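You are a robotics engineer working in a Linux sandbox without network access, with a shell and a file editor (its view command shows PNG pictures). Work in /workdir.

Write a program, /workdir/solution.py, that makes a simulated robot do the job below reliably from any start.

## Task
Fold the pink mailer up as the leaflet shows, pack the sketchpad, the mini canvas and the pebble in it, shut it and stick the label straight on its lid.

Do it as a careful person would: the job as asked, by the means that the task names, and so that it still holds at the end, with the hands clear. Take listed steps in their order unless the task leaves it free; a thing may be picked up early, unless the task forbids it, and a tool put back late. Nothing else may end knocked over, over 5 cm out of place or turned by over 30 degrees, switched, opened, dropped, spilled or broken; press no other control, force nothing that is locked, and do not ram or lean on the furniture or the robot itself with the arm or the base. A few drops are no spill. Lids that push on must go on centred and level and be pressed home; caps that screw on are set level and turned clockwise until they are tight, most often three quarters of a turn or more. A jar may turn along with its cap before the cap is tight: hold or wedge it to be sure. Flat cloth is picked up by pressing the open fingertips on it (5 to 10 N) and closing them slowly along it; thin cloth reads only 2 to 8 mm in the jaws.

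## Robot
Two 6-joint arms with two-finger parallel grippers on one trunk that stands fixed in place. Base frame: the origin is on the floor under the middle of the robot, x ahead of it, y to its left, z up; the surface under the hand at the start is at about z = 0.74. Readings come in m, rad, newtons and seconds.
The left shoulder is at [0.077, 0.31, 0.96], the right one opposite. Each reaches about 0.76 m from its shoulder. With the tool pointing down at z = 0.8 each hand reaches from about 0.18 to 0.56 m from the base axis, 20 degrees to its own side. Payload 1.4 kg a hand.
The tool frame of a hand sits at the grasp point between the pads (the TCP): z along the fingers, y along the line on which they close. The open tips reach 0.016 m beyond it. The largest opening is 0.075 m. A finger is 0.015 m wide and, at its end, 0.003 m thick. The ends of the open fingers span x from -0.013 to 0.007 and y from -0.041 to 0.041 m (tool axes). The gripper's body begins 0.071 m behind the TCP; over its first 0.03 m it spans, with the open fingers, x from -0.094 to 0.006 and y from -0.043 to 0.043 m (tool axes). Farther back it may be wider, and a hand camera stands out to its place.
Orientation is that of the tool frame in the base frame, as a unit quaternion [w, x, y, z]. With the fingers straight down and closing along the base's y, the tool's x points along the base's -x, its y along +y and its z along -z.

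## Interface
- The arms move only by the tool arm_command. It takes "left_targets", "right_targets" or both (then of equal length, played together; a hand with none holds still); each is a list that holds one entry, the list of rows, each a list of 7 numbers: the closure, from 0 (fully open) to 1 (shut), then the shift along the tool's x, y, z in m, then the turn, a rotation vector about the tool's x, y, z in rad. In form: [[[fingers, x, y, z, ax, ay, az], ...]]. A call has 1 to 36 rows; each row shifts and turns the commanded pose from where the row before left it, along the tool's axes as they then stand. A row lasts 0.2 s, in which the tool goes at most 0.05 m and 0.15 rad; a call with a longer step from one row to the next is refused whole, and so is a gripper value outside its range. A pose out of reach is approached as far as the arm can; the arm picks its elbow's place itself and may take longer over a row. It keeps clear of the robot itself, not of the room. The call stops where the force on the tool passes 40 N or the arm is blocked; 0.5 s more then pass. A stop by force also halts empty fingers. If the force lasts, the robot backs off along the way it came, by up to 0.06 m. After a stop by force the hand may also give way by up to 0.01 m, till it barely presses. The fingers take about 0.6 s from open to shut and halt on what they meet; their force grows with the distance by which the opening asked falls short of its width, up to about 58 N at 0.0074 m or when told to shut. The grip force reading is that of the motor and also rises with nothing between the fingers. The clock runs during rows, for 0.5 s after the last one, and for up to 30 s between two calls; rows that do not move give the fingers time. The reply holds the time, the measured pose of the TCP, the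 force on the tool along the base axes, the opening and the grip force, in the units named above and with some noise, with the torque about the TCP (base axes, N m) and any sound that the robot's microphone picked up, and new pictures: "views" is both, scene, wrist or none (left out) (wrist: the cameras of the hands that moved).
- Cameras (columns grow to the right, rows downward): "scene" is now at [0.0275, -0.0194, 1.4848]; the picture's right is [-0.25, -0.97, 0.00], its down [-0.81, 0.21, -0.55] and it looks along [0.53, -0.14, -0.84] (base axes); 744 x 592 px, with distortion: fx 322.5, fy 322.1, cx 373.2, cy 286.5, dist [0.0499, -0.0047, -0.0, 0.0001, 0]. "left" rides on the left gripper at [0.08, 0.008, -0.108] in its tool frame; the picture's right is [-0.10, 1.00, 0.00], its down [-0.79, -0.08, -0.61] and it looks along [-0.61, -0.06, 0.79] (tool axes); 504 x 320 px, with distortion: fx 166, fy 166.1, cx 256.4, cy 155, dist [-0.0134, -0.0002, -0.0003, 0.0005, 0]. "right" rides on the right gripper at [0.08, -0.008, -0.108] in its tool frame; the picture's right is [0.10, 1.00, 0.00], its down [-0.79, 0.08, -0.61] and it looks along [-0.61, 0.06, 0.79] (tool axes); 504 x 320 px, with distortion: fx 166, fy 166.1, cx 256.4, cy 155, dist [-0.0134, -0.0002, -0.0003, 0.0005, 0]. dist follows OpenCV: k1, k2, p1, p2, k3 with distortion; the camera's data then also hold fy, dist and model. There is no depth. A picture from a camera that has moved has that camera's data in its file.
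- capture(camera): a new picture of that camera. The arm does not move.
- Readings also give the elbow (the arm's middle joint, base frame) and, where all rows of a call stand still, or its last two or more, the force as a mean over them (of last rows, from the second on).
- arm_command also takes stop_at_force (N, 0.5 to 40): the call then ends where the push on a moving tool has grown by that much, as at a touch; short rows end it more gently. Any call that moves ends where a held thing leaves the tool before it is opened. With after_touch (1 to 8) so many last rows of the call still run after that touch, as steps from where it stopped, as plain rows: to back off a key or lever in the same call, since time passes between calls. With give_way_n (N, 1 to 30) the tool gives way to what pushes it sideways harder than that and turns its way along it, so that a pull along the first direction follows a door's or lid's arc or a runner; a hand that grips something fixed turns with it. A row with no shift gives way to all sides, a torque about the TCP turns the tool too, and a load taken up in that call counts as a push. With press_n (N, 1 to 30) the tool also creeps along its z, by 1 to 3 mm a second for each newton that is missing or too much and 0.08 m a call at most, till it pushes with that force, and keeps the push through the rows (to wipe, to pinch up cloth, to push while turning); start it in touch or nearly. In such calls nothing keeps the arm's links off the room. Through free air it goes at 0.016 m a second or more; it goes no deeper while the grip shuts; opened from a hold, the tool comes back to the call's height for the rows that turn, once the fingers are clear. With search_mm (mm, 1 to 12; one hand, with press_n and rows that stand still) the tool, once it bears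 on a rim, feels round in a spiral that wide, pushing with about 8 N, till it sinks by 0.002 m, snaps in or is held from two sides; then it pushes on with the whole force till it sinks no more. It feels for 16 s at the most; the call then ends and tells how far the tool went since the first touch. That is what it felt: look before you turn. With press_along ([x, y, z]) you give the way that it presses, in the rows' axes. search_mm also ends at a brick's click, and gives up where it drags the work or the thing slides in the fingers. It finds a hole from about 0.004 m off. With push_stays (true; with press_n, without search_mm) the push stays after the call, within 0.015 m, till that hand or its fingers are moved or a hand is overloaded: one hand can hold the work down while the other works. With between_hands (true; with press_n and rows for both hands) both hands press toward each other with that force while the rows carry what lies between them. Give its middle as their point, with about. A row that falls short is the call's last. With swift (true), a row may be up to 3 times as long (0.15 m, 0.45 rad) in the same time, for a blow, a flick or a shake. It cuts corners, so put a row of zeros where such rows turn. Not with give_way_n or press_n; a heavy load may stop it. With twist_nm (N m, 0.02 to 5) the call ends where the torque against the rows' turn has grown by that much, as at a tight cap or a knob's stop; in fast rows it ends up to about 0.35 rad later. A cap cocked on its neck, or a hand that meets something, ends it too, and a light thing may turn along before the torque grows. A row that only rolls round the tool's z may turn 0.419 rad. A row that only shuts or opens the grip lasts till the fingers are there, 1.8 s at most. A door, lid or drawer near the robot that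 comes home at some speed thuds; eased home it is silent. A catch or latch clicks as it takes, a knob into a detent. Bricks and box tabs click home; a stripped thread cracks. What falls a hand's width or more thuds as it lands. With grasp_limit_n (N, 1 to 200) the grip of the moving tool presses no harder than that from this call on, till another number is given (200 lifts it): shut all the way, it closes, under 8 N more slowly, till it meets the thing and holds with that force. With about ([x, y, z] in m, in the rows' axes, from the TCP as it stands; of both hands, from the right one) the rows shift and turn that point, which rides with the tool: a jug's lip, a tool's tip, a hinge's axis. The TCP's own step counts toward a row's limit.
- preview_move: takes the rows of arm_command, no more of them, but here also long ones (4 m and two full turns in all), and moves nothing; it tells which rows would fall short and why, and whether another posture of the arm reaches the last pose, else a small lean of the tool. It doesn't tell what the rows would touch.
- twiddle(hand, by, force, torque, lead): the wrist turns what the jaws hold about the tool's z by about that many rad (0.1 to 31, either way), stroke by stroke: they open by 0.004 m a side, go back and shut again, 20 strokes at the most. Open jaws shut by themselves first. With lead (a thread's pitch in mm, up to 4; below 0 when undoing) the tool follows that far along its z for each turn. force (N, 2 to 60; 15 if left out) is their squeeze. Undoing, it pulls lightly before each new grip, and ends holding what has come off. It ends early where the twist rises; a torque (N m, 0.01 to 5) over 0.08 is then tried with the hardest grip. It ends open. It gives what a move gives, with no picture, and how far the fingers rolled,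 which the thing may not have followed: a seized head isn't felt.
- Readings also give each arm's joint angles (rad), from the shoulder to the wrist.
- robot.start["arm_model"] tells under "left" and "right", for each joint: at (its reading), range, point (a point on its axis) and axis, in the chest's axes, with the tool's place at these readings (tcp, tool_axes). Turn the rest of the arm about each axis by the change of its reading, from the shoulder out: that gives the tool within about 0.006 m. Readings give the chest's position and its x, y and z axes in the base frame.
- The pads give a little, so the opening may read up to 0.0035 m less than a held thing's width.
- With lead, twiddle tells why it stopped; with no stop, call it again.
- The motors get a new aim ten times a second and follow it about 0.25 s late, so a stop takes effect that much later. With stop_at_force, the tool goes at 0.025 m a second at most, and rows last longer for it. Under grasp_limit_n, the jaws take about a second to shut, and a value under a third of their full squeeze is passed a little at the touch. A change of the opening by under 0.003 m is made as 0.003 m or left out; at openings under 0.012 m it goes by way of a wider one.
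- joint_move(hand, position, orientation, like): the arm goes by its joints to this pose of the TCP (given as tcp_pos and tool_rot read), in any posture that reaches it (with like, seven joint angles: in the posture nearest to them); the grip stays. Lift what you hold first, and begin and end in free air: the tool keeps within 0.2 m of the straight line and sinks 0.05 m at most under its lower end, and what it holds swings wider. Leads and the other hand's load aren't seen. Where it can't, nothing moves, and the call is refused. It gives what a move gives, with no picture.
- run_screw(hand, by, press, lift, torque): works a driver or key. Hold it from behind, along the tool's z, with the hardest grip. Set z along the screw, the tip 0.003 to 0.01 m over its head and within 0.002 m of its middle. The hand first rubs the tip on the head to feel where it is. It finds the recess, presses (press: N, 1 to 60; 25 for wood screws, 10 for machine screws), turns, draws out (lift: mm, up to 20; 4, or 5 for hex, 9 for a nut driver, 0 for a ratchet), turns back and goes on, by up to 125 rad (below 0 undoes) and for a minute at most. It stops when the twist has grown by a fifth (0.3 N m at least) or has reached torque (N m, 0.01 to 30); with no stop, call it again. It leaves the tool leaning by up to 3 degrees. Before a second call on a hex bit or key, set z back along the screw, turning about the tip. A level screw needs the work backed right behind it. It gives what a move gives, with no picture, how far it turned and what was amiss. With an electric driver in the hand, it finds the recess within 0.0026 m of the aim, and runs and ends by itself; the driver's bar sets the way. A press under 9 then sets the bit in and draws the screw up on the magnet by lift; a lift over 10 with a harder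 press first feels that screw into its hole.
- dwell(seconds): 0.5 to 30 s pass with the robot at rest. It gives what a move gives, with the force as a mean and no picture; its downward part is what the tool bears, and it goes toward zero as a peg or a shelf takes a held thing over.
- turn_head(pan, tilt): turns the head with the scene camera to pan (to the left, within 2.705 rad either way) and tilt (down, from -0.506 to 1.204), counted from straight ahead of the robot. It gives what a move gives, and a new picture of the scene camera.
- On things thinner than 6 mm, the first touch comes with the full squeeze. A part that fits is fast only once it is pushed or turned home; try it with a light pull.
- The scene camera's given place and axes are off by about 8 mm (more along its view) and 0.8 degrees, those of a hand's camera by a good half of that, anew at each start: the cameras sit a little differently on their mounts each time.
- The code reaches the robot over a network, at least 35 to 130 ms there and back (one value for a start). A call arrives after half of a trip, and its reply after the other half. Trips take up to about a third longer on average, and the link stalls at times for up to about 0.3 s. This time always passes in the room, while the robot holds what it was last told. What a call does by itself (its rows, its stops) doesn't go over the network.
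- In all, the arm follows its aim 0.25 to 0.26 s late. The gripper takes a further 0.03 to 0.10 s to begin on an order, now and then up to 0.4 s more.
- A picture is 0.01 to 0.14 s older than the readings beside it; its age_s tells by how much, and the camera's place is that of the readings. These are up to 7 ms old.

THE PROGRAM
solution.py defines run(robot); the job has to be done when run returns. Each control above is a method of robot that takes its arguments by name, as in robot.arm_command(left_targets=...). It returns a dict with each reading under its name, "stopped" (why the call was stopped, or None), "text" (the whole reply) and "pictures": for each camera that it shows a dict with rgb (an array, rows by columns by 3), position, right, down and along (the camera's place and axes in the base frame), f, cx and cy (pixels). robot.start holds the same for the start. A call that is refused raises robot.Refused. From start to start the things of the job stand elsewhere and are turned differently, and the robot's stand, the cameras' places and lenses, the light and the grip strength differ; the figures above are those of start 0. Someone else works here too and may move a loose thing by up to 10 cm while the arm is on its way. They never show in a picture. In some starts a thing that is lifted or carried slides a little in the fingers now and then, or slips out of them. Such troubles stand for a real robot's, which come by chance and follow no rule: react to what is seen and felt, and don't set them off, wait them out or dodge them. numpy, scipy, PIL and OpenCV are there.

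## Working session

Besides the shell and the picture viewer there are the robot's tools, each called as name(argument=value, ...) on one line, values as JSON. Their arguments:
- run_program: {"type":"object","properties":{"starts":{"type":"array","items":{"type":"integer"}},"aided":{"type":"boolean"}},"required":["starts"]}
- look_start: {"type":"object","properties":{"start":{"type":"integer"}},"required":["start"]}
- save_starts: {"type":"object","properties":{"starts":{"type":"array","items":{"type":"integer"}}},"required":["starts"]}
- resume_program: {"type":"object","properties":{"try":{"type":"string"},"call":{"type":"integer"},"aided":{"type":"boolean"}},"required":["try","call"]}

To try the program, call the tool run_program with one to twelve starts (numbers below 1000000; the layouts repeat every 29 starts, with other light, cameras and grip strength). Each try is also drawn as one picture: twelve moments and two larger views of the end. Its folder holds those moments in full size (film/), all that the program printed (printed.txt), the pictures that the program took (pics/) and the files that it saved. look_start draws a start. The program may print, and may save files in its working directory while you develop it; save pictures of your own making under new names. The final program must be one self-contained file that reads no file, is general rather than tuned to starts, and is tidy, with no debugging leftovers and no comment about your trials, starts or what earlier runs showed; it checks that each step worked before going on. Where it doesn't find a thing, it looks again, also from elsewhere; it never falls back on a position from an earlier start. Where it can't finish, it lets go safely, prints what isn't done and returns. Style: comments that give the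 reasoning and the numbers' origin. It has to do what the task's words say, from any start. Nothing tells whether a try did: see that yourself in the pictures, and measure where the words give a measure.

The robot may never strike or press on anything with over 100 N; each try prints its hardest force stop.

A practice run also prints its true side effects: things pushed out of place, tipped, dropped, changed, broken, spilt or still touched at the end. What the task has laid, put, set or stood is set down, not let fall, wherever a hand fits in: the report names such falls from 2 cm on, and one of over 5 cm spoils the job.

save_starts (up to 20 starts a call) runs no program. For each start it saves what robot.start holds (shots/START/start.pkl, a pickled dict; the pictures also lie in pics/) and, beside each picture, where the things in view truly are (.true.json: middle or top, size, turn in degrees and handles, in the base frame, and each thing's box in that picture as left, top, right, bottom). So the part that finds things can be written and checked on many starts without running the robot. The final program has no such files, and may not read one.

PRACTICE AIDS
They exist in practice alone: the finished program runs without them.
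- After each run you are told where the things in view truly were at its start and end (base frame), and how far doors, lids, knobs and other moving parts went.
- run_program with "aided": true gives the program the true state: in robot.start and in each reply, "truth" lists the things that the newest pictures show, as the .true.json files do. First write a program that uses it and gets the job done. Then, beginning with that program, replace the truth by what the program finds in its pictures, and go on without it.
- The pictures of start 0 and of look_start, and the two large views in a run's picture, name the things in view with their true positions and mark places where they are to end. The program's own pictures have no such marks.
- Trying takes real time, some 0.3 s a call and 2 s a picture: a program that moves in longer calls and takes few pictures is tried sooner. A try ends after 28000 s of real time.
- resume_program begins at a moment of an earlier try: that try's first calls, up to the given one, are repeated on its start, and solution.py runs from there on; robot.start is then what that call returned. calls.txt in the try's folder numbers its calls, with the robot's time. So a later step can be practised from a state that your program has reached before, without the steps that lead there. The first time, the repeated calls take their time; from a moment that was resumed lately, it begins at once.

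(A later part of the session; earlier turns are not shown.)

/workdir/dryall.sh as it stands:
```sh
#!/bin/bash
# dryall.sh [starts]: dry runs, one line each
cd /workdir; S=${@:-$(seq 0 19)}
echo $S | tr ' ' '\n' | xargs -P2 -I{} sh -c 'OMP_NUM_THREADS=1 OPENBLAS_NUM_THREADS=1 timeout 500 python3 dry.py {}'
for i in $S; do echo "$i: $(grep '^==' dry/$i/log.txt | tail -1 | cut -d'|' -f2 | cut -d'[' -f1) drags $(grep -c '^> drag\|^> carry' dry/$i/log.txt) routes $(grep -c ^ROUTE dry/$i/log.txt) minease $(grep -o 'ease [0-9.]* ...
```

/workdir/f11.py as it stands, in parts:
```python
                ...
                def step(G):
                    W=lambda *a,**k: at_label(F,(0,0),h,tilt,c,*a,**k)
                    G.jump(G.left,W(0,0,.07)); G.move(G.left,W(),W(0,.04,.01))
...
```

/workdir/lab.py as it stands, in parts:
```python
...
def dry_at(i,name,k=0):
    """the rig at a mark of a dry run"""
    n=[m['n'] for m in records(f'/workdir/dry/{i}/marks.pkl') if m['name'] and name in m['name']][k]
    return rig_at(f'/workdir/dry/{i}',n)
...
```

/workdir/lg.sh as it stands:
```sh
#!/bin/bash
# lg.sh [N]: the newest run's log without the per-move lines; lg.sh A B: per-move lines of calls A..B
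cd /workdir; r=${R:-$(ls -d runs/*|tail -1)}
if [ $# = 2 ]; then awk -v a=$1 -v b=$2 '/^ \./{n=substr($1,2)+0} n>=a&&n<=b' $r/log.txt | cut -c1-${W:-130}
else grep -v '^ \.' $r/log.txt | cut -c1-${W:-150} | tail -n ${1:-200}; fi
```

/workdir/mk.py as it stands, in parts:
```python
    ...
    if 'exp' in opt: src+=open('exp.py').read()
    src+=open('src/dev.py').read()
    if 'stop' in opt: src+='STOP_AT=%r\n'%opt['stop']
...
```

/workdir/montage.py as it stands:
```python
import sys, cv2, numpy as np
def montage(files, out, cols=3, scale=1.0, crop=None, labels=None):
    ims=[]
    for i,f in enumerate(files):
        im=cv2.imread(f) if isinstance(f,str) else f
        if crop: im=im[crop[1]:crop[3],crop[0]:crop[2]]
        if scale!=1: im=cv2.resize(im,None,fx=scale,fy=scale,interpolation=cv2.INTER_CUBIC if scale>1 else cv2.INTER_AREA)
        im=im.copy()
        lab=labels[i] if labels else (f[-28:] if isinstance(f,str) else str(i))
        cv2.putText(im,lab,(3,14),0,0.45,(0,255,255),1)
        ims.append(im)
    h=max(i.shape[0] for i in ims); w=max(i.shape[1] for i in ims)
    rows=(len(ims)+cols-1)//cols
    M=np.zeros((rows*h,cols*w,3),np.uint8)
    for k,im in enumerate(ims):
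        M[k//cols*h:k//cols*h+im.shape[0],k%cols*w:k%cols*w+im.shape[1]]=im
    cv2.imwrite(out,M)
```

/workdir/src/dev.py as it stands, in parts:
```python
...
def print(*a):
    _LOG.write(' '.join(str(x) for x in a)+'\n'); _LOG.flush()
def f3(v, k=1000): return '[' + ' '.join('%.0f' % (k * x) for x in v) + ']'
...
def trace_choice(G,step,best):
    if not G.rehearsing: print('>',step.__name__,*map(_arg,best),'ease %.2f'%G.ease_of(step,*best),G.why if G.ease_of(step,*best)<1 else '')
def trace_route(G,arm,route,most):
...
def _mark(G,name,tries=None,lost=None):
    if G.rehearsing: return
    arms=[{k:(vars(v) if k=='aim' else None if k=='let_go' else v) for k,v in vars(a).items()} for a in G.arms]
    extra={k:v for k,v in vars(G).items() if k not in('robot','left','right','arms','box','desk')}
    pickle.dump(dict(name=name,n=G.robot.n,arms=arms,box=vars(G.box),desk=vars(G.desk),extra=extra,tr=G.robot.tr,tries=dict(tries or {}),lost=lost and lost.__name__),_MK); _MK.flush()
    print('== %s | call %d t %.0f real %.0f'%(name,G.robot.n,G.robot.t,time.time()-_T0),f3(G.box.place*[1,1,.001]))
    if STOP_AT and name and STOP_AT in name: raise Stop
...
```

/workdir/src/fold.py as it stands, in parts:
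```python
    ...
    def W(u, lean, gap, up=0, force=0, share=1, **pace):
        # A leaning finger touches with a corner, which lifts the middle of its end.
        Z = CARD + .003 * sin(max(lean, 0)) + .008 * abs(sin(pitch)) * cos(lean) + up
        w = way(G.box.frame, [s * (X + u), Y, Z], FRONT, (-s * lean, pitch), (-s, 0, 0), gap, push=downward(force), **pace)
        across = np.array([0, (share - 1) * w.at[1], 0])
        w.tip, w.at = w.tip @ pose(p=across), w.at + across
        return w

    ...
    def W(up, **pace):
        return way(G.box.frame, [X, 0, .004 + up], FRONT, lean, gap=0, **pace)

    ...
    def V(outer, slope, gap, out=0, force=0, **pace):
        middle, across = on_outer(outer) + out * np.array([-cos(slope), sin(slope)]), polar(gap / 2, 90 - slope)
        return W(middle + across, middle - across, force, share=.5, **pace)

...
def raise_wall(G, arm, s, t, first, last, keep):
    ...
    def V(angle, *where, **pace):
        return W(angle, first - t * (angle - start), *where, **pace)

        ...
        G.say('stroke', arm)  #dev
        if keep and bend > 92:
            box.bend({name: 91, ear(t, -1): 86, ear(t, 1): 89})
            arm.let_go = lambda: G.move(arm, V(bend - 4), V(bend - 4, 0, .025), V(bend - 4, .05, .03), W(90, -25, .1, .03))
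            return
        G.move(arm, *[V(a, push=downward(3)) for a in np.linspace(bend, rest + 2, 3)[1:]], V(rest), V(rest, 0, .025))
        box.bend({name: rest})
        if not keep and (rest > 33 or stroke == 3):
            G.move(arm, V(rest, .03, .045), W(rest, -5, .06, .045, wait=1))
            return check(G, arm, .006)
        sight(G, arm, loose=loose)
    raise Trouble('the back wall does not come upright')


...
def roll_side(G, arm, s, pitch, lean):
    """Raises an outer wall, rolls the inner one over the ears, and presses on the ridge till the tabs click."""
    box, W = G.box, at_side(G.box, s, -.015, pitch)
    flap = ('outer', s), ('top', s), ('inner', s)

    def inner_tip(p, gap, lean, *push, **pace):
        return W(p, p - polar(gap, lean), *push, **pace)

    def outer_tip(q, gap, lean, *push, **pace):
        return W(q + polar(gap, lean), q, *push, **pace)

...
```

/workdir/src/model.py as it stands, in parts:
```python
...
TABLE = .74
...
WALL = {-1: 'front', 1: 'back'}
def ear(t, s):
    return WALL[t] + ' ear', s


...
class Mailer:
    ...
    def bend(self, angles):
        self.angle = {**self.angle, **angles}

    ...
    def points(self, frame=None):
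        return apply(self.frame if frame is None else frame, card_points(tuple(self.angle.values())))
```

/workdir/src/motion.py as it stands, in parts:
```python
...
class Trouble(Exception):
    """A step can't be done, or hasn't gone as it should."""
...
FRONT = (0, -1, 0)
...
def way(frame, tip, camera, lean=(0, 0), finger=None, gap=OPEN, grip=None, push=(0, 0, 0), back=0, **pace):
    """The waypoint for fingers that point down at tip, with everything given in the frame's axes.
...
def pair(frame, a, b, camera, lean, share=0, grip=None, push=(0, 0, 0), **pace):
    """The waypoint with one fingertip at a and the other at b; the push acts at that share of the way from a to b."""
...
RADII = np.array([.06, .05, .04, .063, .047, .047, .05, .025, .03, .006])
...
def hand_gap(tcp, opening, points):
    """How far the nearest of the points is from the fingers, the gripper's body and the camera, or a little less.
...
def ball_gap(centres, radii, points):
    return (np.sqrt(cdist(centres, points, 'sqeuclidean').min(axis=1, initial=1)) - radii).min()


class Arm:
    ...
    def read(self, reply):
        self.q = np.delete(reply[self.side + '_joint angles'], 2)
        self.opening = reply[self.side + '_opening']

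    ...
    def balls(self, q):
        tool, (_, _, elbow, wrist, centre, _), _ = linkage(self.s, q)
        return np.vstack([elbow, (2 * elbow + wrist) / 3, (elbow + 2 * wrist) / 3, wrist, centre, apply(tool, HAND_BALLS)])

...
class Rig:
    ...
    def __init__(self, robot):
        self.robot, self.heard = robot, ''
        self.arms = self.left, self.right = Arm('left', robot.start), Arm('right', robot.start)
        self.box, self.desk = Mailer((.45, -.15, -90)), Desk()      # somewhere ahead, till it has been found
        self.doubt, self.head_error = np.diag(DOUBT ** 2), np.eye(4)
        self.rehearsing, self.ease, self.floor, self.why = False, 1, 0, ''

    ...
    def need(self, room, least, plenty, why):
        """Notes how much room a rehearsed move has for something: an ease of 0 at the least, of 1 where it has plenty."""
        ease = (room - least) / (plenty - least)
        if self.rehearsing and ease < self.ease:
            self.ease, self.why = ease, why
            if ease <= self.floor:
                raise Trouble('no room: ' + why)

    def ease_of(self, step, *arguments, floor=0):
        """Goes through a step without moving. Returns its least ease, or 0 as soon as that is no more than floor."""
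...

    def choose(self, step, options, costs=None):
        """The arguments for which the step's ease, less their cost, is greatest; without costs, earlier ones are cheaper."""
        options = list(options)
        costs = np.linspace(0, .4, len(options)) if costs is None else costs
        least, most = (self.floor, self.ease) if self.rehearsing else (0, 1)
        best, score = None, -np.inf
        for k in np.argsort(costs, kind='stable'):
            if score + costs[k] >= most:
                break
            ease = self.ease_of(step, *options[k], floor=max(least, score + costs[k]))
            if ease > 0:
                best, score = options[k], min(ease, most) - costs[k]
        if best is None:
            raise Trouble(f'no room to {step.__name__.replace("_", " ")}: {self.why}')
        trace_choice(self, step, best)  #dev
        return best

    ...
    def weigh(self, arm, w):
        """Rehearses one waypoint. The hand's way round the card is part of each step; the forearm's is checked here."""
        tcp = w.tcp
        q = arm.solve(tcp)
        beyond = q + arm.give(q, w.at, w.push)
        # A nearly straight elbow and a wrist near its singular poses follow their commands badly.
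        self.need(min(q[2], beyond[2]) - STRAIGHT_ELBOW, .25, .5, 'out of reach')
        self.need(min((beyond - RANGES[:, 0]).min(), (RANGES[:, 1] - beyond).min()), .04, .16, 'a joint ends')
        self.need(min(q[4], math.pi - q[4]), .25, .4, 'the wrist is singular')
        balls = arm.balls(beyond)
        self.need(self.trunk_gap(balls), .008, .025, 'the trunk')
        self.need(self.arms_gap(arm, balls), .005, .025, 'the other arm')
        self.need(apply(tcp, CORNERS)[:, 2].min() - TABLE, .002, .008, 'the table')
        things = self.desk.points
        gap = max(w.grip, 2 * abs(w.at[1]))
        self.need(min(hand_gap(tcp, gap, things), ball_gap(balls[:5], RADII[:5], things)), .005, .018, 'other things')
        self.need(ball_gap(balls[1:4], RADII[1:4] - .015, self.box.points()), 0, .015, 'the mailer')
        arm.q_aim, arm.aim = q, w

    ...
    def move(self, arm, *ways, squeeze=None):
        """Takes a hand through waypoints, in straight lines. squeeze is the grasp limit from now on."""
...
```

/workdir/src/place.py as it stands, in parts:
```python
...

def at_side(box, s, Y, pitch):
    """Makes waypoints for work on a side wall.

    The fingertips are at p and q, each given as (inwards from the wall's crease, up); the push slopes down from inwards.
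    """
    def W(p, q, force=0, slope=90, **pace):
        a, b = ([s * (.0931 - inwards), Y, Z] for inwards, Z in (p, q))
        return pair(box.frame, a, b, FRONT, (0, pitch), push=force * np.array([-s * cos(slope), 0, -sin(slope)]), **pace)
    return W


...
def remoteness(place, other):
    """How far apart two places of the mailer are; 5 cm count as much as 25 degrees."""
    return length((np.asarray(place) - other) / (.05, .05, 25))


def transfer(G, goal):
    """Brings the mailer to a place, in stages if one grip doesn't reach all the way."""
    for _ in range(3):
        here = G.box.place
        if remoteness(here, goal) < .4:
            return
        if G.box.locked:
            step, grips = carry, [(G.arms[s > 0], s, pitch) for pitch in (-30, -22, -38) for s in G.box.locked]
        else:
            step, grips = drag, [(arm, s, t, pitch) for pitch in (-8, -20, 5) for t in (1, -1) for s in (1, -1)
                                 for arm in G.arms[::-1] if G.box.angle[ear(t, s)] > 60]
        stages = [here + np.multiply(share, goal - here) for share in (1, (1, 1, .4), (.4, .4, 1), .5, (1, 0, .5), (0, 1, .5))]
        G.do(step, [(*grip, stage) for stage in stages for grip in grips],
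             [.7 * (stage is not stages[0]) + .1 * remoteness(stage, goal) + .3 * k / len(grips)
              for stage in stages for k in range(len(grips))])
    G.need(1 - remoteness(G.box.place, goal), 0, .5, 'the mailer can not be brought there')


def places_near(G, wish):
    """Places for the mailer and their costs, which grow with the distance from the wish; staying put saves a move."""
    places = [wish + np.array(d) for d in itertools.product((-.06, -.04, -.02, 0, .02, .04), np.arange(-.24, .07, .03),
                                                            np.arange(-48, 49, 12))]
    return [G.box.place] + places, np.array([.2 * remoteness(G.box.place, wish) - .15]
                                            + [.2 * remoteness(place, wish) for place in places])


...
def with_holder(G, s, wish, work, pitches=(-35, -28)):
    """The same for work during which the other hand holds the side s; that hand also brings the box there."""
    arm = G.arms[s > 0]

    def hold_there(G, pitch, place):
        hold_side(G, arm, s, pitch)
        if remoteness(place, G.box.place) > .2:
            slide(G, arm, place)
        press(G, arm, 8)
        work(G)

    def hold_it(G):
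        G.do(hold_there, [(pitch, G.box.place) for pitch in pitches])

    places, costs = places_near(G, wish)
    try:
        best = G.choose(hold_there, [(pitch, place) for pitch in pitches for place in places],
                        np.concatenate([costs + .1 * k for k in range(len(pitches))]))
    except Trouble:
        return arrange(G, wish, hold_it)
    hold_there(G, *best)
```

```bash
cd /workdir && python3 - <<'E'
s=open('src/motion.py').read()
a=s.index("    def choose(self"); b=s.index("        if best is None:\n            raise Trouble(f'no room")
s=s[:a]+'''    def choose(self, step, options, costs=None):
        """The arguments for which the step has most ease; a cost of 1 halves that. Without costs, earlier ones are cheaper."""
        options = list(options)
        weights = .5 ** (np.linspace(0, 1, len(options)) if costs is None else np.asarray(costs))
        least, most = (self.floor, self.ease) if self.rehearsing else (0, 1)
        best, merit = None, 0
        for k in np.argsort(-weights, kind='stable'):
            if merit >= most * weights[k]:
                break
            ease = self.ease_of(step, *options[k], floor=max(least, merit / weights[k]))
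            if ease > 0:
                best, merit = options[k], min(ease, most) * weights[k]
'''+s[b:]
s=s.replace("ball_gap(balls[:5], RADII[:5], things)), .005, .018, 'other things')","ball_gap(balls[:5], RADII[:5], things)), -.002, .018, 'other things')")
open('src/motion.py','w').write(s)
s=open('src/place.py').read()
s=s.replace("[.7 * (stage is not stages[0]) + .1 * remoteness(stage, goal) + .3 * k / len(grips)","[2 * (stage is not stages[0]) + .3 * remoteness(stage, goal) + .7 * k / len(grips)")
s=s.replace("""np.array([.2 * remoteness(G.box.place, wish) - .15]
                                            + [.2 * remoteness(place, wish) for place in places])""","""np.array([.35 * remoteness(G.box.place, wish) - .4]
                                            + [.35 * remoteness(place, wish) for place in places])""")
s=s.replace("costs + .1 * k for","costs + .25 * k for")
s=s.replace("def at_side(box, s, Y, pitch):","def at_side(box, s, Y, pitch, relief=0):")
s=s.replace("""the push slopes down from inwards.
    \"\"\"""","""the push slopes down from inwards.
    Well outside the wall the lid is no longer in the way, and the hand may pitch less by so many degrees.
    \"\"\"""")
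s=s.replace("        return pair(box.frame, a, b, FRONT, (0, pitch), push=","        lean = 0, pitch + np.interp(q[0], (-.05, 0), (relief, 0))\n        return pair(box.frame, a, b, FRONT, lean, push=")
s=s.replace("np.arange(-48, 49, 12))]","np.arange(-45, 46, 9))]")
open('src/place.py','w').write(s)
s=open('src/fold.py').read()
s=s.replace("box, W = G.box, at_side(G.box, s, -.015, pitch)","box, W = G.box, at_side(G.box, s, -.015, pitch, max(0, -14 - pitch))")
s=s.replace("""            G.move(arm, V(rest, .03, .045), W(rest, -5, .06, .045, wait=1))
""","""            G.need(rest, 22, 33, 'the strokes are too short')
            G.move(arm, V(rest, .03, .045), W(rest, -5, .06, .045, wait=1))
""")
open('src/fold.py','w').write(s)
E
./mk.py; time ./dryall.sh
```

```text
built 1931
0:  call 132 t 364 real 15  drags 4 routes 1 minease 0.59 the card meets things | done;
1:  call 135 t 372 real 19  drags 5 routes 1 minease 0.47 the card meets things | done;
2:  call 130 t 357 real 29  drags 4 routes 1 minease 0.35 out of reach | done;
3:  call 129 t 350 real 32  drags 4 routes 1 minease 0.35 the card meets things | done;
4:  call 156 t 429 real 21  drags 6 routes 2 minease 0.15 the table's edge | locking the left side: no room to roll side: out of reach;done;
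5:  call 132 t 368 real 4  drags 4 routes 1 minease 0.83 the trunk | done;
6:  call 124 t 356 real 13  drags 2 routes 1 minease 0.43 out of reach | done;
7:  call 121 t 340 real 4  drags 2 routes 1 minease 0.76 a joint ends | done;
8:  call 132 t 369 real 4  drags 3 routes 1 minease 0.73 the strokes are too short | done;
9:  call 139 t 393 real 10  drags 5 routes 1 minease 0.71 out of reach | done;
10:  call 130 t 363 real 28  drags 4 routes 1 minease 0.35 out of reach | done;
11:  call 132 t 367 real 7  drags 4 routes 1 minease 0.83 the trunk | done;
12:  call 132 t 370 real 14  drags 4 routes 1 minease 0.57 the card meets things | done;
13:  call 135 t 361 real 15  drags 5 routes 1 minease 0.46 the card meets things | done;
14:  call 132 t 361 real 10  drags 4 routes 1 minease 0.40 the card meets things | done;
15:  call 182 t 510 real 64  drags 7 routes 5 minease 0.13 other things | locking the left side: no room to roll side: out of reach;not done: stuck at locking the left side;
16:  call 130 t 366 real 37  drags 4 routes 1 minease 0.32 the card meets things | done;
17:  call 125 t 339 real 18  drags 3 routes 1 minease 0.05 the trunk | done;
18:  call 124 t 348 real 20  drags 3 routes 1 minease 0.11 out of reach | done;
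19:  call 132 t 369 real 22  drags 4 routes 1 minease 0.48 the card meets things | done;
real	3m20.931s
user	6m30.538s
sys	0m1.554s
```

```bash
cd /workdir && python3 - <<'E'
s=open('src/motion.py').read()
s=s.replace("""        if best is None:
            raise Trouble(f'no room to""","""        if best is None and not (self.rehearsing or self.slack):
            # Rather than give up, it uses up the safety margins.
            self.slack = .35
            try:
                return self.choose(step, options, costs)
            finally:
                self.slack = 0
        if best is None:
            raise Trouble(f'no room to""")
s=s.replace("ease = (room - least) / (plenty - least)","ease = (room - least) / (plenty - least) + self.slack")
s=s.replace("self.rehearsing, self.ease, self.floor, self.why = False, 1, 0, ''","self.rehearsing, self.ease, self.floor, self.slack, self.why = False, 1, 0, 0, ''")
open('src/motion.py','w').write(s)
s=open('src/dev.py').read()
s=s.replace("G.why if G.ease_of(step,*best)<1 else '')","G.why if G.ease_of(step,*best)<1 else '','SLACK'*(G.slack>0))")
s=s.replace("    if not G.rehearsing: print('>',step.__name__,*map(_arg,best),'ease %.2f'%G.ease_of(step,*best),G.why if G.ease_of(step,*best)<1 else '','SLACK'*(G.slack>0))",
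"    if G.rehearsing: return\n    e=G.ease_of(step,*best); print('>',step.__name__,*map(_arg,best),*(['ease %.2f'%(e-G.slack),G.why] if e<1 else []),'SLACK'*(G.slack>0))")
open('src/dev.py','w').write(s)
E
./mk.py; ./dryall.sh 4 15; grep '^ROUTE' dry/*/log.txt | awk '{print $2,$4}' | sort | uniq -c | sort -rn | head -5
```

```text
built 1939
4:  call 156 t 429 real 24  drags 6 routes 2 minease 0.15 the table's edge  | locking the left side: no room to roll side: out of reach;done;
15:  call 145 t 387 real 32  drags 7 routes 1 minease 0.13 the card meets things  | done;
     12 right -13
      7 right -14
      1 right -12
      1 right -10
```

run_program(starts=[7,5,13], aided=true)

```text
start 7: the program ran to its end; ended at 456 s after 200 calls; force stops 0; side effects: none; picture: runs/066_start7/film.png
truly, at the start (base frame, m): pink mailer middle [0.429, -0.146, 0.741], turned -77.0 degrees; sketchpad middle [0.447, 0.382, 0.754], turned -40.0 degrees; pink mailer inside top [0.433, -0.145, 0.743], turned -77.0 degrees; mini canvas middle [0.537, 0.363, 0.754], turned -124.0 degrees; pebble middle [0.487, 0.3, 0.755], turned 52.0 degrees; label middle [0.614, 0.251, 0.821], turned -128.0 degrees; pink mailer left front ear middle [0.316, -0.053, 0.741], turned to -0.0 degrees (shut 90.0, open 0.0); pink mailer left wall top middle [0.394, 0.01, 0.741], turned to 0.0 degrees (shut 90.0, open 0.0); pink mailer left inner wall middle [0.386, 0.043, 0.741], turned to 0.0 degrees (shut 90.0, open 0.0); pink mailer left outer wall middle [0.401, -0.024, 0.741], turned to -0.0 degrees (shut 90.0, open 0.0); pink mailer front wall middle [0.341, -0.166, 0.741], turned to 0.0 degrees (shut 90.0, open 0.0); pink mailer left back ear middle [0.49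, -0.013, 0.741], turned to 0.0 degrees (shut 90.0, open 0.0); pink mailer back wall middle [0.518, -0.126, 0.741], turned to -0.0 degrees (shut 90.0, open 0.0); pink mailer right front ear middle [0.368, -0.279, 0.741], turned to -0.0 degrees (shut 90.0, open 0.0); pink mailer left lid wing middle [0.581, -0.003, 0.741], turned to 0.0 degrees (shut 90.0, open 0.0); pink mailer right outer wall middle [0.457, -0.268, 0.741], turned to -0.0 degrees (shut 90.0, open 0.0)
truly, at the end (base frame, m): pink mailer middle [0.397, -0.103, 0.766], turned -120.0 degrees; sketchpad middle [0.447, 0.382, 0.754], turned -40.0 degrees; pink mailer inside top [0.4, -0.105, 0.765], turned -120.0 degrees; mini canvas middle [0.537, 0.363, 0.754], turned -124.0 degrees; pebble middle [0.487, 0.3, 0.755], turned 52.0 degrees; label middle [0.614, 0.251, 0.821], turned -128.0 degrees; folded white t-shirt middle [0.437, -0.57, 0.771], turned -89.0 degrees; pink mailer right inner wall middle [0.303, -0.272, 0.776], turned to 19.5 degrees (shut 90.0, open 0.0); folded teal t-shirt middle [0.447, -0.565, 0.75], turned -91.0 degrees; pink mailer right wall top middle [0.316, -0.241, 0.767], turned to -0.2 degrees (shut 90.0, open 0.0); pink mailer right outer wall middle [0.334, -0.211, 0.766], turned to 0.5 degrees (shut 90.0, open 0.0); pink mailer right front ear middle [0.304, -0.164, 0.828], turned to 69.0 degrees (shut 90.0, open 0.0); pink mailer right back ear middle [0.42, -0.23, 0.767], turned to 73.1 degrees (shut 90.0, open 0.0); pink mailer right lid wing middle [0.495, -0.283, 0.742], turned to 0.4 degrees (shut 90.0, open 0.0); small grey board middle [0.559, 0.294, 0.743], turned -128.0 degrees
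truly, parts that move: pink mailer left front ear turns from 90 (shut) to 0 (open) degrees: -0 at the start, -0 to 141.2 on the way, 73.3 at the end; pink mailer left wall top turns from 90 (shut) to 0 (open) degrees: 0 at the start, -0.6 to 97.1 on the way, 48.7 at the end; pink mailer left inner wall turns from 90 (shut) to 0 (open) degrees: 0 at the start, 0 to 46.5 on the way, 10.3 at the end; pink mailer left outer wall turns from 90 (shut) to 0 (open) degrees: -0 at the start, -0.1 to 44.5 on the way, 27.7 at the end; pink mailer front wall turns from 90 (shut) to 0 (open) degrees: 0 at the start, -0.1 to 78.1 on the way, 34.7 at the end; pink mailer left back ear turns from 90 (shut) to 0 (open) degrees: 0 at the start, 0 to 146.4 on the way, 75 at the end; pink mailer back wall turns from 90 (shut) to 0 (open) degrees: -0 at the start, -0.4 to 61 on the way, 24.6 at the end; pink mailer right front ear turns from 90 (shut) to 0 (open) degrees: -0 at the start, -0 to 138.6 on the way, 69 at the end

start 5: the program ran to its end; ended at 668 s after 328 calls; force stops 0; side effects: none; picture: runs/066_start5/film.png
truly, at the start (base frame, m): pink mailer middle [0.395, -0.132, 0.741], turned -70.0 degrees; sketchpad middle [0.414, 0.235, 0.754], turned -14.0 degrees; pink mailer inside top [0.399, -0.13, 0.743], turned -70.0 degrees; mini canvas middle [0.503, 0.257, 0.754], turned -98.0 degrees; pebble middle [0.486, 0.179, 0.755], turned 78.0 degrees; label middle [0.622, 0.191, 0.821], turned -102.0 degrees; pink mailer left front ear middle [0.272, -0.053, 0.741], turned to -0.0 degrees (shut 90.0, open 0.0); pink mailer left outer wall middle [0.352, -0.014, 0.741], turned to -0.0 degrees (shut 90.0, open 0.0); pink mailer left wall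 top middle [0.341, 0.018, 0.741], turned to 0.0 degrees (shut 90.0, open 0.0); pink mailer left inner wall middle [0.329, 0.051, 0.741], turned to 0.0 degrees (shut 90.0, open 0.0); pink mailer front wall middle [0.311, -0.163, 0.741], turned to 0.0 degrees (shut 90.0, open 0.0); pink mailer left back ear middle [0.439, 0.008, 0.741], turned to 0.0 degrees (shut 90.0, open 0.0); small grey board middle [0.553, 0.205, 0.743], turned -102.0 degrees; pink mailer back wall middle [0.481, -0.101, 0.741], turned to -0.0 degrees (shut 90.0, open 0.0); pink mailer right front ear middle [0.352, -0.271, 0.741], turned to -0.0 degrees (shut 90.0, open 0.0); pink mailer left lid wing middle [0.528, 0.029, 0.741], turned to 0.0 degrees (shut 90.0, open 0.0)
truly, at the end (base frame, m): pink mailer middle [0.402, -0.121, 0.766], turned -119.0 degrees; sketchpad middle [0.414, 0.235, 0.754], turned -14.0 degrees; pink mailer inside top [0.406, -0.123, 0.766], turned -119.0 degrees; mini canvas middle [0.503, 0.257, 0.754], turned -98.0 degrees; pebble middle [0.486, 0.179, 0.755], turned 78.0 degrees; label middle [0.622, 0.191, 0.821], turned -102.0 degrees; pink mailer right inner wall middle [0.312, -0.292, 0.776], turned to 17.2 degrees (shut 90.0, open 0.0); pink mailer right wall top middle [0.324, -0.261, 0.767], turned to -0.3 degrees (shut 90.0, open 0.0); folded white t-shirt middle [0.437, -0.67, 0.771], turned -89.0 degrees; pink mailer right front ear middle [0.313, -0.185, 0.83], turned to 70.0 degrees (shut 90.0, open 0.0); pink mailer right outer wall middle [0.341, -0.231, 0.767], turned to 0.6 degrees (shut 90.0, open 0.0); folded teal t-shirt middle [0.447, -0.666, 0.75], turned -91.0 degrees; pink mailer right back ear middle [0.428, -0.246, 0.767], turned to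 74.8 degrees (shut 90.0, open 0.0); pink mailer right lid wing middle [0.503, -0.298, 0.742], turned to 0.3 degrees (shut 90.0, open 0.0); pink mailer front wall middle [0.342, -0.088, 0.818], turned to 35.4 degrees (shut 90.0, open 0.0)
truly, parts that move: pink mailer left front ear turns from 90 (shut) to 0 (open) degrees: -0 at the start, -0 to 143.3 on the way, 74.3 at the end; pink mailer left outer wall turns from 90 (shut) to 0 (open) degrees: -0 at the start, -0.1 to 43.6 on the way, 28.1 at the end; pink mailer left wall top turns from 90 (shut) to 0 (open) degrees: 0 at the start, -0.5 to 101.4 on the way, 50.9 at the end; pink mailer left inner wall turns from 90 (shut) to 0 (open) degrees: 0 at the start, 0 to 48.3 on the way, 12.6 at the end; pink mailer front wall turns from 90 (shut) to 0 (open) degrees: 0 at the start, -0.8 to 78.2 on the way, 35.4 at the end; pink mailer left back ear turns from 90 (shut) to 0 (open) degrees: 0 at the start, 0 to 145.8 on the way, 73.4 at the end; pink mailer back wall turns from 90 (shut) to 0 (open) degrees: -0 at the start, -0.3 to 61.7 on the way, 25.3 at the end; pink mailer right front ear turns from 90 (shut) to 0 (open) degrees: -0 at the start, -0 to 143.3 on the way, 70 at the end

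start 13: the program ran to its end; ended at 526 s after 243 calls; force stops 0; side effects: none; picture: runs/066_start13/film.png
truly, at the start (base frame, m): pink mailer middle [0.394, -0.259, 0.741], turned -72.0 degrees; sketchpad middle [0.404, 0.048, 0.754], turned -7.0 degrees; pink mailer inside top [0.398, -0.258, 0.743], turned -72.0 degrees; mini canvas middle [0.489, 0.082, 0.754], turned -91.0 degrees; pebble middle [0.482, 0.002, 0.755], turned 85.0 degrees; label middle [0.616, 0.031, 0.821], turned -95.0 degrees; pink mailer front wall middle [0.309, -0.287, 0.741], turned to 0.0 degrees (shut 90.0, open 0.0); pink mailer left front ear middle [0.273, -0.177, 0.741], turned to -0.0 degrees (shut 90.0, open 0.0); pink mailer right front ear middle [0.346, -0.398, 0.741], turned to -0.0 degrees (shut 90.0, open 0.0); pink mailer left outer wall middle [0.355, -0.141, 0.741], turned to -0.0 degrees (shut 90.0, open 0.0); pink mailer right outer wall middle [0.433, -0.378, 0.741], turned to -0.0 degrees (shut 90.0, open 0.0); pink mailer back wall middle [0.48, -0.231, 0.741], turned to -0.0 degrees (shut 90.0, open 0.0); pink mailer left wall top middle [0.344, -0.107, 0.741], turned to 0.0 degrees (shut 90.0, open 0.0); pink mailer right wall top middle [0.444, -0.411, 0.741], turned to 0.0 degrees (shut 90.0, open 0.0); pink mailer left back ear middle [0.443, -0.121, 0.741], turned to 0.0 degrees (shut 90.0, open 0.0); pink mailer right back ear middle [0.515, -0.342, 0.741], turned to 0.0 degrees (shut 90.0, open 0.0)
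truly, at the end (base frame, m): pink mailer middle [0.393, -0.217, 0.767], turned -120.0 degrees; sketchpad middle [0.404, 0.048, 0.754], turned -7.0 degrees; pink mailer inside top [0.397, -0.219, 0.766], turned -120.0 degrees; mini canvas middle [0.489, 0.082, 0.754], turned -91.0 degrees; pebble middle [0.482, 0.002, 0.755], turned 85.0 degrees; label middle [0.616, 0.031, 0.821], turned -95.0 degrees; pink mailer right inner wall middle [0.3, -0.386, 0.776], turned to 18.4 degrees (shut 90.0, open 0.0); pink mailer right wall top middle [0.313, -0.355, 0.767], turned to -0.3 degrees (shut 90.0, open 0.0); pink mailer right front ear middle [0.304, -0.279, 0.83], turned to 71.3 degrees (shut 90.0, open 0.0); pink mailer right outer wall middle [0.331, -0.325, 0.767], turned to 0.5 degrees (shut 90.0, open 0.0); pink mailer right back ear middle [0.416, -0.343, 0.767], turned to 73.3 degrees (shut 90.0, open 0.0); pink mailer front wall middle [0.334, -0.182, 0.819], turned to 35.7 degrees (shut 90.0, open 0.0); pink mailer right lid wing middle [0.491, -0.396, 0.742], turned to 0.2 degrees (shut 90.0, open 0.0); folded white t-shirt middle [0.437, -0.77, 0.771], turned -89.0 degrees; pink mailer back wall middle [0.467, -0.26, 0.742], turned to 25.4 degrees (shut 90.0, open 0.0); folded teal t-shirt middle [0.447, -0.766, 0.75], turned -91.0 degrees
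truly, parts that move: pink mailer front wall turns from 90 (shut) to 0 (open) degrees: 0 at the start, -0.5 to 79.7 on the way, 35.7 at the end; pink mailer left front ear turns from 90 (shut) to 0 (open) degrees: -0 at the start, -0 to 144.6 on the way, 70.9 at the end; pink mailer right front ear turns from 90 (shut) to 0 (open) degrees: -0 at the start, -0 to 141.9 on the way, 71.3 at the end; pink mailer left outer wall turns from 90 (shut) to 0 (open) degrees: -0 at the start, -0.1 to 43.1 on the way, 31.4 at the end; pink mailer right outer wall turns from 90 (shut) to 0 (open) degrees: -0 at the start, -0.1 to 0.9 on the way, 0.5 at the end; pink mailer back wall turns from 90 (shut) to 0 (open) degrees: -0 at the start, -0.3 to 61.7 on the way, 25.4 at the end; pink mailer left wall top turns from 90 (shut) to 0 (open) degrees: 0 at the start, -0.3 to 92.8 on the way, 45.8 at the end; pink mailer right wall top turns from 90 (shut) to 0 (open) degrees: 0 at the start, -0.6 to 1.7 on the way, -0.3 at the end
```

```bash
cd /workdir; R=runs/066_start7 W=135 ./lg.sh | tail -n +10 | sed 's/^== creasing the blank.*//' | grep -v '^$' | head -78
```

```text
find 12 label 0.91 [614 252 821] 53 err[-0 1]0
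> lift_flap R 1 0 
look14 r  244/54 dm[1 2 -0] d[2 1 0] Ri=0(0)
look20 r  251/47 dm[1 1 -0] d[1 -2 -0] Ri=18(20)
> lift_flap R -1 -8 
look22 r  206/60 dm[-2 0 -0] d[-2 -0 0] Li=0(-0)
look28 r  203/61 dm[-2 2 0] d[0 -2 1] Li=18(19)
> raise_ear R 1 1 -16 
look30 r  201/60 dm[-1 2 0] d[1 1 -0] Rbe=-0(0)
look43 r  186/62 dm[-0 0 0] d[1 -3 -0] Rbe=79(73)
> raise_ear R 1 -1 0 
look45 r  302/68 dm[-1 0 0] d[-1 -0 0] Rfe=1(0)
look58 r  254/60 dm[-2 0 -1] d[1 -2 -1] Rfe=79(73)
> raise_ear R -1 1 -16 
look60 r  223/48 dm[-2 1 -0] d[0 0 0] Lbe=0(1)
look73 r  231/50 dm[-1 1 0] d[-2 4 -0] Lbe=76(76)
> raise_ear R -1 -1 0 
look75 r  264/72 dm[-2 2 0] d[-1 0 0] Lfe=3(1)
look88 r  298/81 dm[-2 2 1] d[2 2 1] Lfe=73(74)
== raising the left flap | call 88 t 216 real 304 [430 -145 -76]
> bring_there (0.43 -0.145 -76.5) 
> hold_base R 0.04 (15 0) 
> hook_flap L -1 0 
look92 l  278/123 dm[-4 6 1] d[-2 4 0] Lo=1(0) Li=17(18)
look94 l  217/124 dm[-1 6 1] d[3 -0 0] Lo=42(41) Li=17(20)
== creasing the left flap | call 95 t 237 real 326 [431 -141 -76]
> bring_there (0.431 -0.141 -75.9) 
> crease_top L -1 -30 32 
look98 l  237/51 dm[-2 6 1] d[-1 -0 -0] Lo=43(41) Li=18(20)
bend Lfe=77 Li=12 Lo=12 Lt=97 Rfe=72 dm[6 -10 -0] 
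look105 l  275/97 dm[-2 6 1] d[2 -4 0] Lo=23(24) Lt=46(50) Li=14(10)
== raising the front wall | call 105 t 259 real 360 [431 -145 -76]
> bring_there (0.405 -0.17 -71) 
> drag R 1 1 -8 (0.405 -0.17 -71) 
look108 r  233/37 dm[-4 4 0] d[-2 -2 -1] back=-0(-0) Rbe=72(72)
look113 r  237/38 dm[-2 3 -0] d[3 -4 0] back=-0(0) Rbe=73(73)
> raise_wall R 1 -1 -35 25 0 ease 0.87 the trunk 
look115 r  348/75 dm[-1 1 -0] d[0 -2 0] front=1(0) Rfe=74(72)
stroke Rfe=89 front=56 dm[10 -2 0] 
look120 r  308/81 dm[-3 2 0] d[7 -0 0] front=22(21) Rfe=77(75)
stroke Rfe=90 front=78 dm[4 -6 -0] 
look125 r  390/44 dm[-3 4 0] d[2 -2 0] front=35(35) Rfe=76(73)
== locking the left side | call 125 t 298 real 422 [419 -175 -71]
> bring_there (0.4 -0.09 -119) ease 0.83 the other arm 
> drag R 1 1 -8 (0.4 -0.09 -119) 
look127 r  242/37 dm[-3 5 1] d[-0 1 0] back=-0(-0) Rbe=73(73)
look132 r  236/37 dm[-1 6 1] d[-3 -5 0] back=-1(-0) Rbe=74(73)
> raise_wall R 1 1 20 -42 1 
look134 r  240/30 dm[-1 4 0] d[0 -1 -0] back=-1(-0) Rbe=73(73)
stroke Rbe=89 back=60 dm[0 -7 -0] 
look139 r BAD 47/141 dm[-4 9 0] d[1 -1 -0] back=16(22) Rbe=73(76)
stroke Rbe=88 back=61 dm[1 -6 -2] 
look143 r BAD 39/151 dm[-3 8 0] d[1 -0 -1] back=28(24) Rbe=73(74)
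stroke Rbe=88 back=61 dm[-1 -5 -1] 
look147 r BAD 39/155 dm[-3 8 0] d[2 -0 -1] back=36(25) Rbe=73(75)
stroke Rbe=88 back=61 dm[-1 -4 -1] 
> hold_ear L -1 -33 
look151 l BAD 118/122 dm[1 4 1] d[-5 1 0] front=35 back=91 lid=1 Lbe=86(75) Lo=26(28)
locking the left side: the mailer is not as it was thought to be
== looking round | call 151 t 344 real 515 [397 -100 -119]
look157 s BAD 132/287 dm[28 -17 -3] d[-1 8 2] front=35 back=91 Rbe=89(73)
look158 s BAD 131/298 dm[18 -12 1] d[3 1 -1] front=35 back=91 Rbe=89(73)
look159 s BAD 119/288 dm[23 -17 -3] d[11 9 -0] front=35 back=91 Rbe=89(73)
look160 s BAD 129/293 dm[28 -12 -3] d[-2 2 2] front=35 back=91 Rbe=89(73)
looking round: the mailer is not to be seen
== looking round | call 160 t 367 real 550 [425 -115 -123]
look161 s BAD 132/289 dm[18 -17 1] d[7 9 -2] front=35 back=91 Rbe=89(73)
look162 s BAD 131/299 dm[28 -12 -3] d[-7 1 3] front=35 back=91 Rbe=89(73)
look163 s BAD 120/282 dm[23 -17 -3] d[8 10 1] front=35 back=91 Rbe=89(73)
look164 s BAD 132/289 dm[28 -12 -3] d[-2 2 2] front=35 back=91 Rbe=89(73)
looking round: the mailer is not to be seen
== looking round | call 164 t 376 real 566 [425 -115 -123]
look165 s BAD 134/291 dm[18 -17 1] d[7 9 -2] front=35 back=91 Rbe=89(73)
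look166 s BAD 130/300 dm[28 -12 -3] d[-7 1 3] front=35 back=91 Rbe=89(73)
look167 s BAD 119/284 dm[18 -17 1] d[13 10 -3] front=35 back=91 Rbe=89(73)
look168 s BAD 127/294 dm[28 -12 -3] d[-2 2 2] front=35 back=91 Rbe=89(73)
looking round: the mailer is not to be seen
== looking round | call 168 t 385 real 582 [425 -115 -123]
```

```bash
cd /workdir && for i in 5 13; do R=runs/066_start$i W=120 ./lg.sh | awk '/locking the left/{exit} /BAD|ROUTE|: |^bend|^stroke|Lo=|== rais|SLACK/' | grep -v '^find'; done; cat > t6.py <<'E'
from lab import *
G=dry_at(7,'locking the left'); b=G.box; b.bend({('outer',-1):28,**{ear(t,s):72 for t in WALL for s in WALL}})
for X,Y,lean in ((-.02,-.02,(-10,-25)),(-.02,-.02,(-10,-32)),(-.02,-.02,(-5,-18)),(-.03,-.02,(-10,-25)),(-.01,-.025,(-15,-25))):
    w=way(b.frame,[X,Y,.004],FRONT,lean,gap=0); o=[]
    for back in (0,30,50,70,98):
        b.bend({'back':back}); P=b.points(); o.append(hand_gap(w.tcp,0,P[P[:,2]>TABLE+.012]))
    print(X,Y,lean,f3(o))
E
python3 t6.py
```

```text
== raising the left flap | call 116 t 277 real 385 [410 -225 -90]
look127 l  276/127 dm[-2 -2 -0] d[2 1 -0] Lo=1(0) Li=18(18)
look129 l BAD 219/158 dm[-2 -2 -0] d[-0 1 0] Lo=43(42) Li=18(21)
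raising the left flap: the mailer is not as it was thought to be
look135 s  460/31 dm[-6 -1 -0] d[-3 0 0] Lo=42 Li=20
look138 r  407/43 dm[-5 -0 -0] d[0 0 0] Lo=41(42) Li=21
look141 l  216/88 dm[-3 -3 -0] d[2 -2 0] Lo=41(42) Li=22(21)
bend Lfe=79 Li=8 Lo=12 Lt=101 dm[5 -0 0] 
look148 l  249/109 dm[2 -1 0] d[3 -2 0] Lo=23(23) Lt=48(52) Li=16(12)
== raising the front wall | call 148 t 347 real 486 [428 -159 -85]
stroke Rfe=54 dm[21 26 -4] 
stroke  dm[6 18 -3] 
stroke  dm[5 17 -2] 
stroke  dm[4 17 -2] 
== raising the front wall | call 169 t 388 real 553 [427 -92 -109]
stroke Rfe=54 dm[43 56 4] 
look183 r BAD 141/160 dm[-43 -56 -4] d[29 27 4] front=23(0) Rfe=72(54)
stroke Rfe=54 front=0 dm[43 56 4] 
== raising the front wall | call 188 t 420 real 603 [470 -124 -76]
stroke  dm[7 4 -1] 
stroke  dm[3 4 -0] 
stroke  dm[3 4 -0] 
stroke  dm[3 4 -0] 
== raising the front wall | call 238 t 493 real 711 [467 -121 -75]
stroke Rfe=90 front=56 dm[12 5 1] 
stroke Rfe=90 front=78 dm[2 2 0] 
== raising the left flap | call 89 t 211 real 302 [434 -278 -88]
look100 l  216/95 dm[3 -0 1] d[-1 1 1] Lo=1(0) Li=17(18)
look102 l  159/99 dm[5 -0 2] d[2 -0 1] Lo=43(43) Li=17(21)
look113 r  231/71 dm[4 2 1] d[1 0 -0] Lo=42(41) Li=18(21)
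bend Lo=14 Lt=93 dm[-6 -10 -1] 
look120 r  246/80 dm[4 6 1] d[1 -3 0] Lo=26(26) Lt=50(48) Li=18(11)
== raising the front wall | call 120 t 281 real 409 [423 -219 -89]
stroke Rfe=54 dm[4 5 -2] 
stroke Rfe=54 dm[-3 -2 -1] 
stroke Rfe=54 dm[-3 -2 -1] 
stroke  dm[-4 -2 -1] 
== raising the front wall | call 156 t 343 real 502 [454 -199 -100]
stroke Rfe=88 front=57 dm[1 -4 1] 
stroke Rfe=89 front=80 dm[-7 -5 0] 
-0.02 -0.02 (-10, -25) [26 26 26 26 8]
-0.02 -0.02 (-10, -32) [22 22 22 22 18]
-0.02 -0.02 (-5, -18) [32 32 32 32 -0]
-0.03 -0.02 (-10, -25) [17 17 17 17 8]
-0.01 -0.025 (-15, -25) [27 27 27 27 11]
```

```bash
cd /workdir && for i in 5 13; do R=runs/066_start$i W=130 ./lg.sh | awk '/== raising the front/{n++} n==1' | head -9; done; R=runs/066_start5 ./lg.sh 155 163;  R=runs/066_start13 ./lg.sh 128 136; echo; R=runs/066_start7 ./lg.sh 114 118
```

```text
== raising the front wall | call 148 t 347 real 486 [428 -159 -85]
> bring_there (0.428 -0.159 -84.8) ease 0.82 the trunk 
> raise_wall R 1 -1 -25 25 0 ease 0.82 the trunk 
look151 r  345/68 dm[-3 -3 -0] d[-4 -2 -0] front=1(0) Rfe=70(68)
stroke Rfe=54 dm[21 26 -4] 
look156 r  255/78 dm[-3 -7 -0] d[7 23 -8] front=2(0) Rfe=70(62)
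stroke  dm[6 18 -3] 
look160 r  248/80 dm[-3 -7 -0] d[-2 15 -5] front=2(0) Rfe=70(78)
stroke  dm[5 17 -2] 
== raising the front wall | call 120 t 281 real 409 [423 -219 -89]
> bring_there (0.445 -0.2 -98) ease 0.75 the strokes are too short 
> drag R 1 1 -8 (0.445 -0.2 -98) 
look122 r  247/35 dm[4 4 1] d[0 -2 -0] back=-1(-0) Rbe=72(73)
look127 r  248/34 dm[4 5 1] d[-0 -4 -0] back=-1(-0) Rbe=73(73)
> raise_wall R 1 -1 -20 25 0 ease 0.75 the trunk 
look129 r  322/102 dm[3 4 1] d[-1 -1 0] front=2(0) Rfe=71(68)
stroke Rfe=54 dm[4 5 -2] 
look134 r  260/93 dm[3 2 1] d[7 5 -1] front=3(0) Rfe=60(51)
 .155 r [96 -86 46] e [2 -2 -0] [-0 -0 0] F [-0 0 1] g25.0/0 
look156 r  255/78 dm[-3 -7 -0] d[7 23 -8] front=2(0) Rfe=70(62)
 .157 r [92 -42 33] e [2 11 -19] [3 -0 0] F [1 -2 1] g0.0/42 
stroke  dm[6 18 -3] 
 .159 r [95 -87 46] e [1 -4 -0] [-0 0 -0] F [-1 0 -0] g25.0/0 
look160 r  248/80 dm[-3 -7 -0] d[-2 15 -5] front=2(0) Rfe=70(78)
 .161 r [92 -41 33] e [1 11 -19] [3 0 1] F [0 -1 -0] g0.0/42 
stroke  dm[5 17 -2] 
 .163 r [97 -87 46] e [3 -4 -1] [-0 -0 0] F [-0 1 -0] g25.0/0 
look164 r  244/77 dm[-3 -7 -1] d[-2 14 -5] front=2(0) Rfe=70(79)
 .128 r [95 -101 99] e [1 -1 1] [-0 -0 0] F [0 1 0] g45.0/0 
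look129 r  322/102 dm[3 4 1] d[-1 -1 0] front=2(0) Rfe=71(68)
 .130 r [94 -101 74] e [-0 -1 1] [-0 -0 0] F [0 0 -1] g45.0/0 
 .131 r [91 -43 34] e [0 14 -18] [4 -0 0] F [-1 -2 0] g0.0/44 
stroke Rfe=54 dm[4 5 -2] 
 .133 r [95 -85 46] e [1 0 1] [-0 -0 0] F [-0 -0 -1] g25.1/0 
look134 r  260/93 dm[3 2 1] d[7 5 -1] front=3(0) Rfe=60(51)
 .135 r [93 -43 34] e [3 14 -19] [4 -0 -0] F [1 -1 1] g0.0/44 
stroke Rfe=54 dm[-3 -2 -1] 

 .114 r [96 -101 99] e [1 -1 1] [-0 0 0] F [-1 2 -0] g44.8/0 
look115 r  348/75 dm[-1 1 -0] d[0 -2 0] front=1(0) Rfe=74(72)
 .116 r [95 -105 74] e [1 0 3] [0 0 0] F [0 1 0] g44.8/0 
 .117 r [93 -37 60] e [2 8 10] [3 0 0] F [1 -0 11] g1.9/56 
stroke Rfe=89 front=56 dm[10 -2 0] 
```

```bash
cd /workdir && python3 -c "
from montage import *
montage(['runs/066_start5/look129.jpg','runs/066_start13/look102.jpg'],'m1.png',2,.85)"
```

```text
(no output)
```

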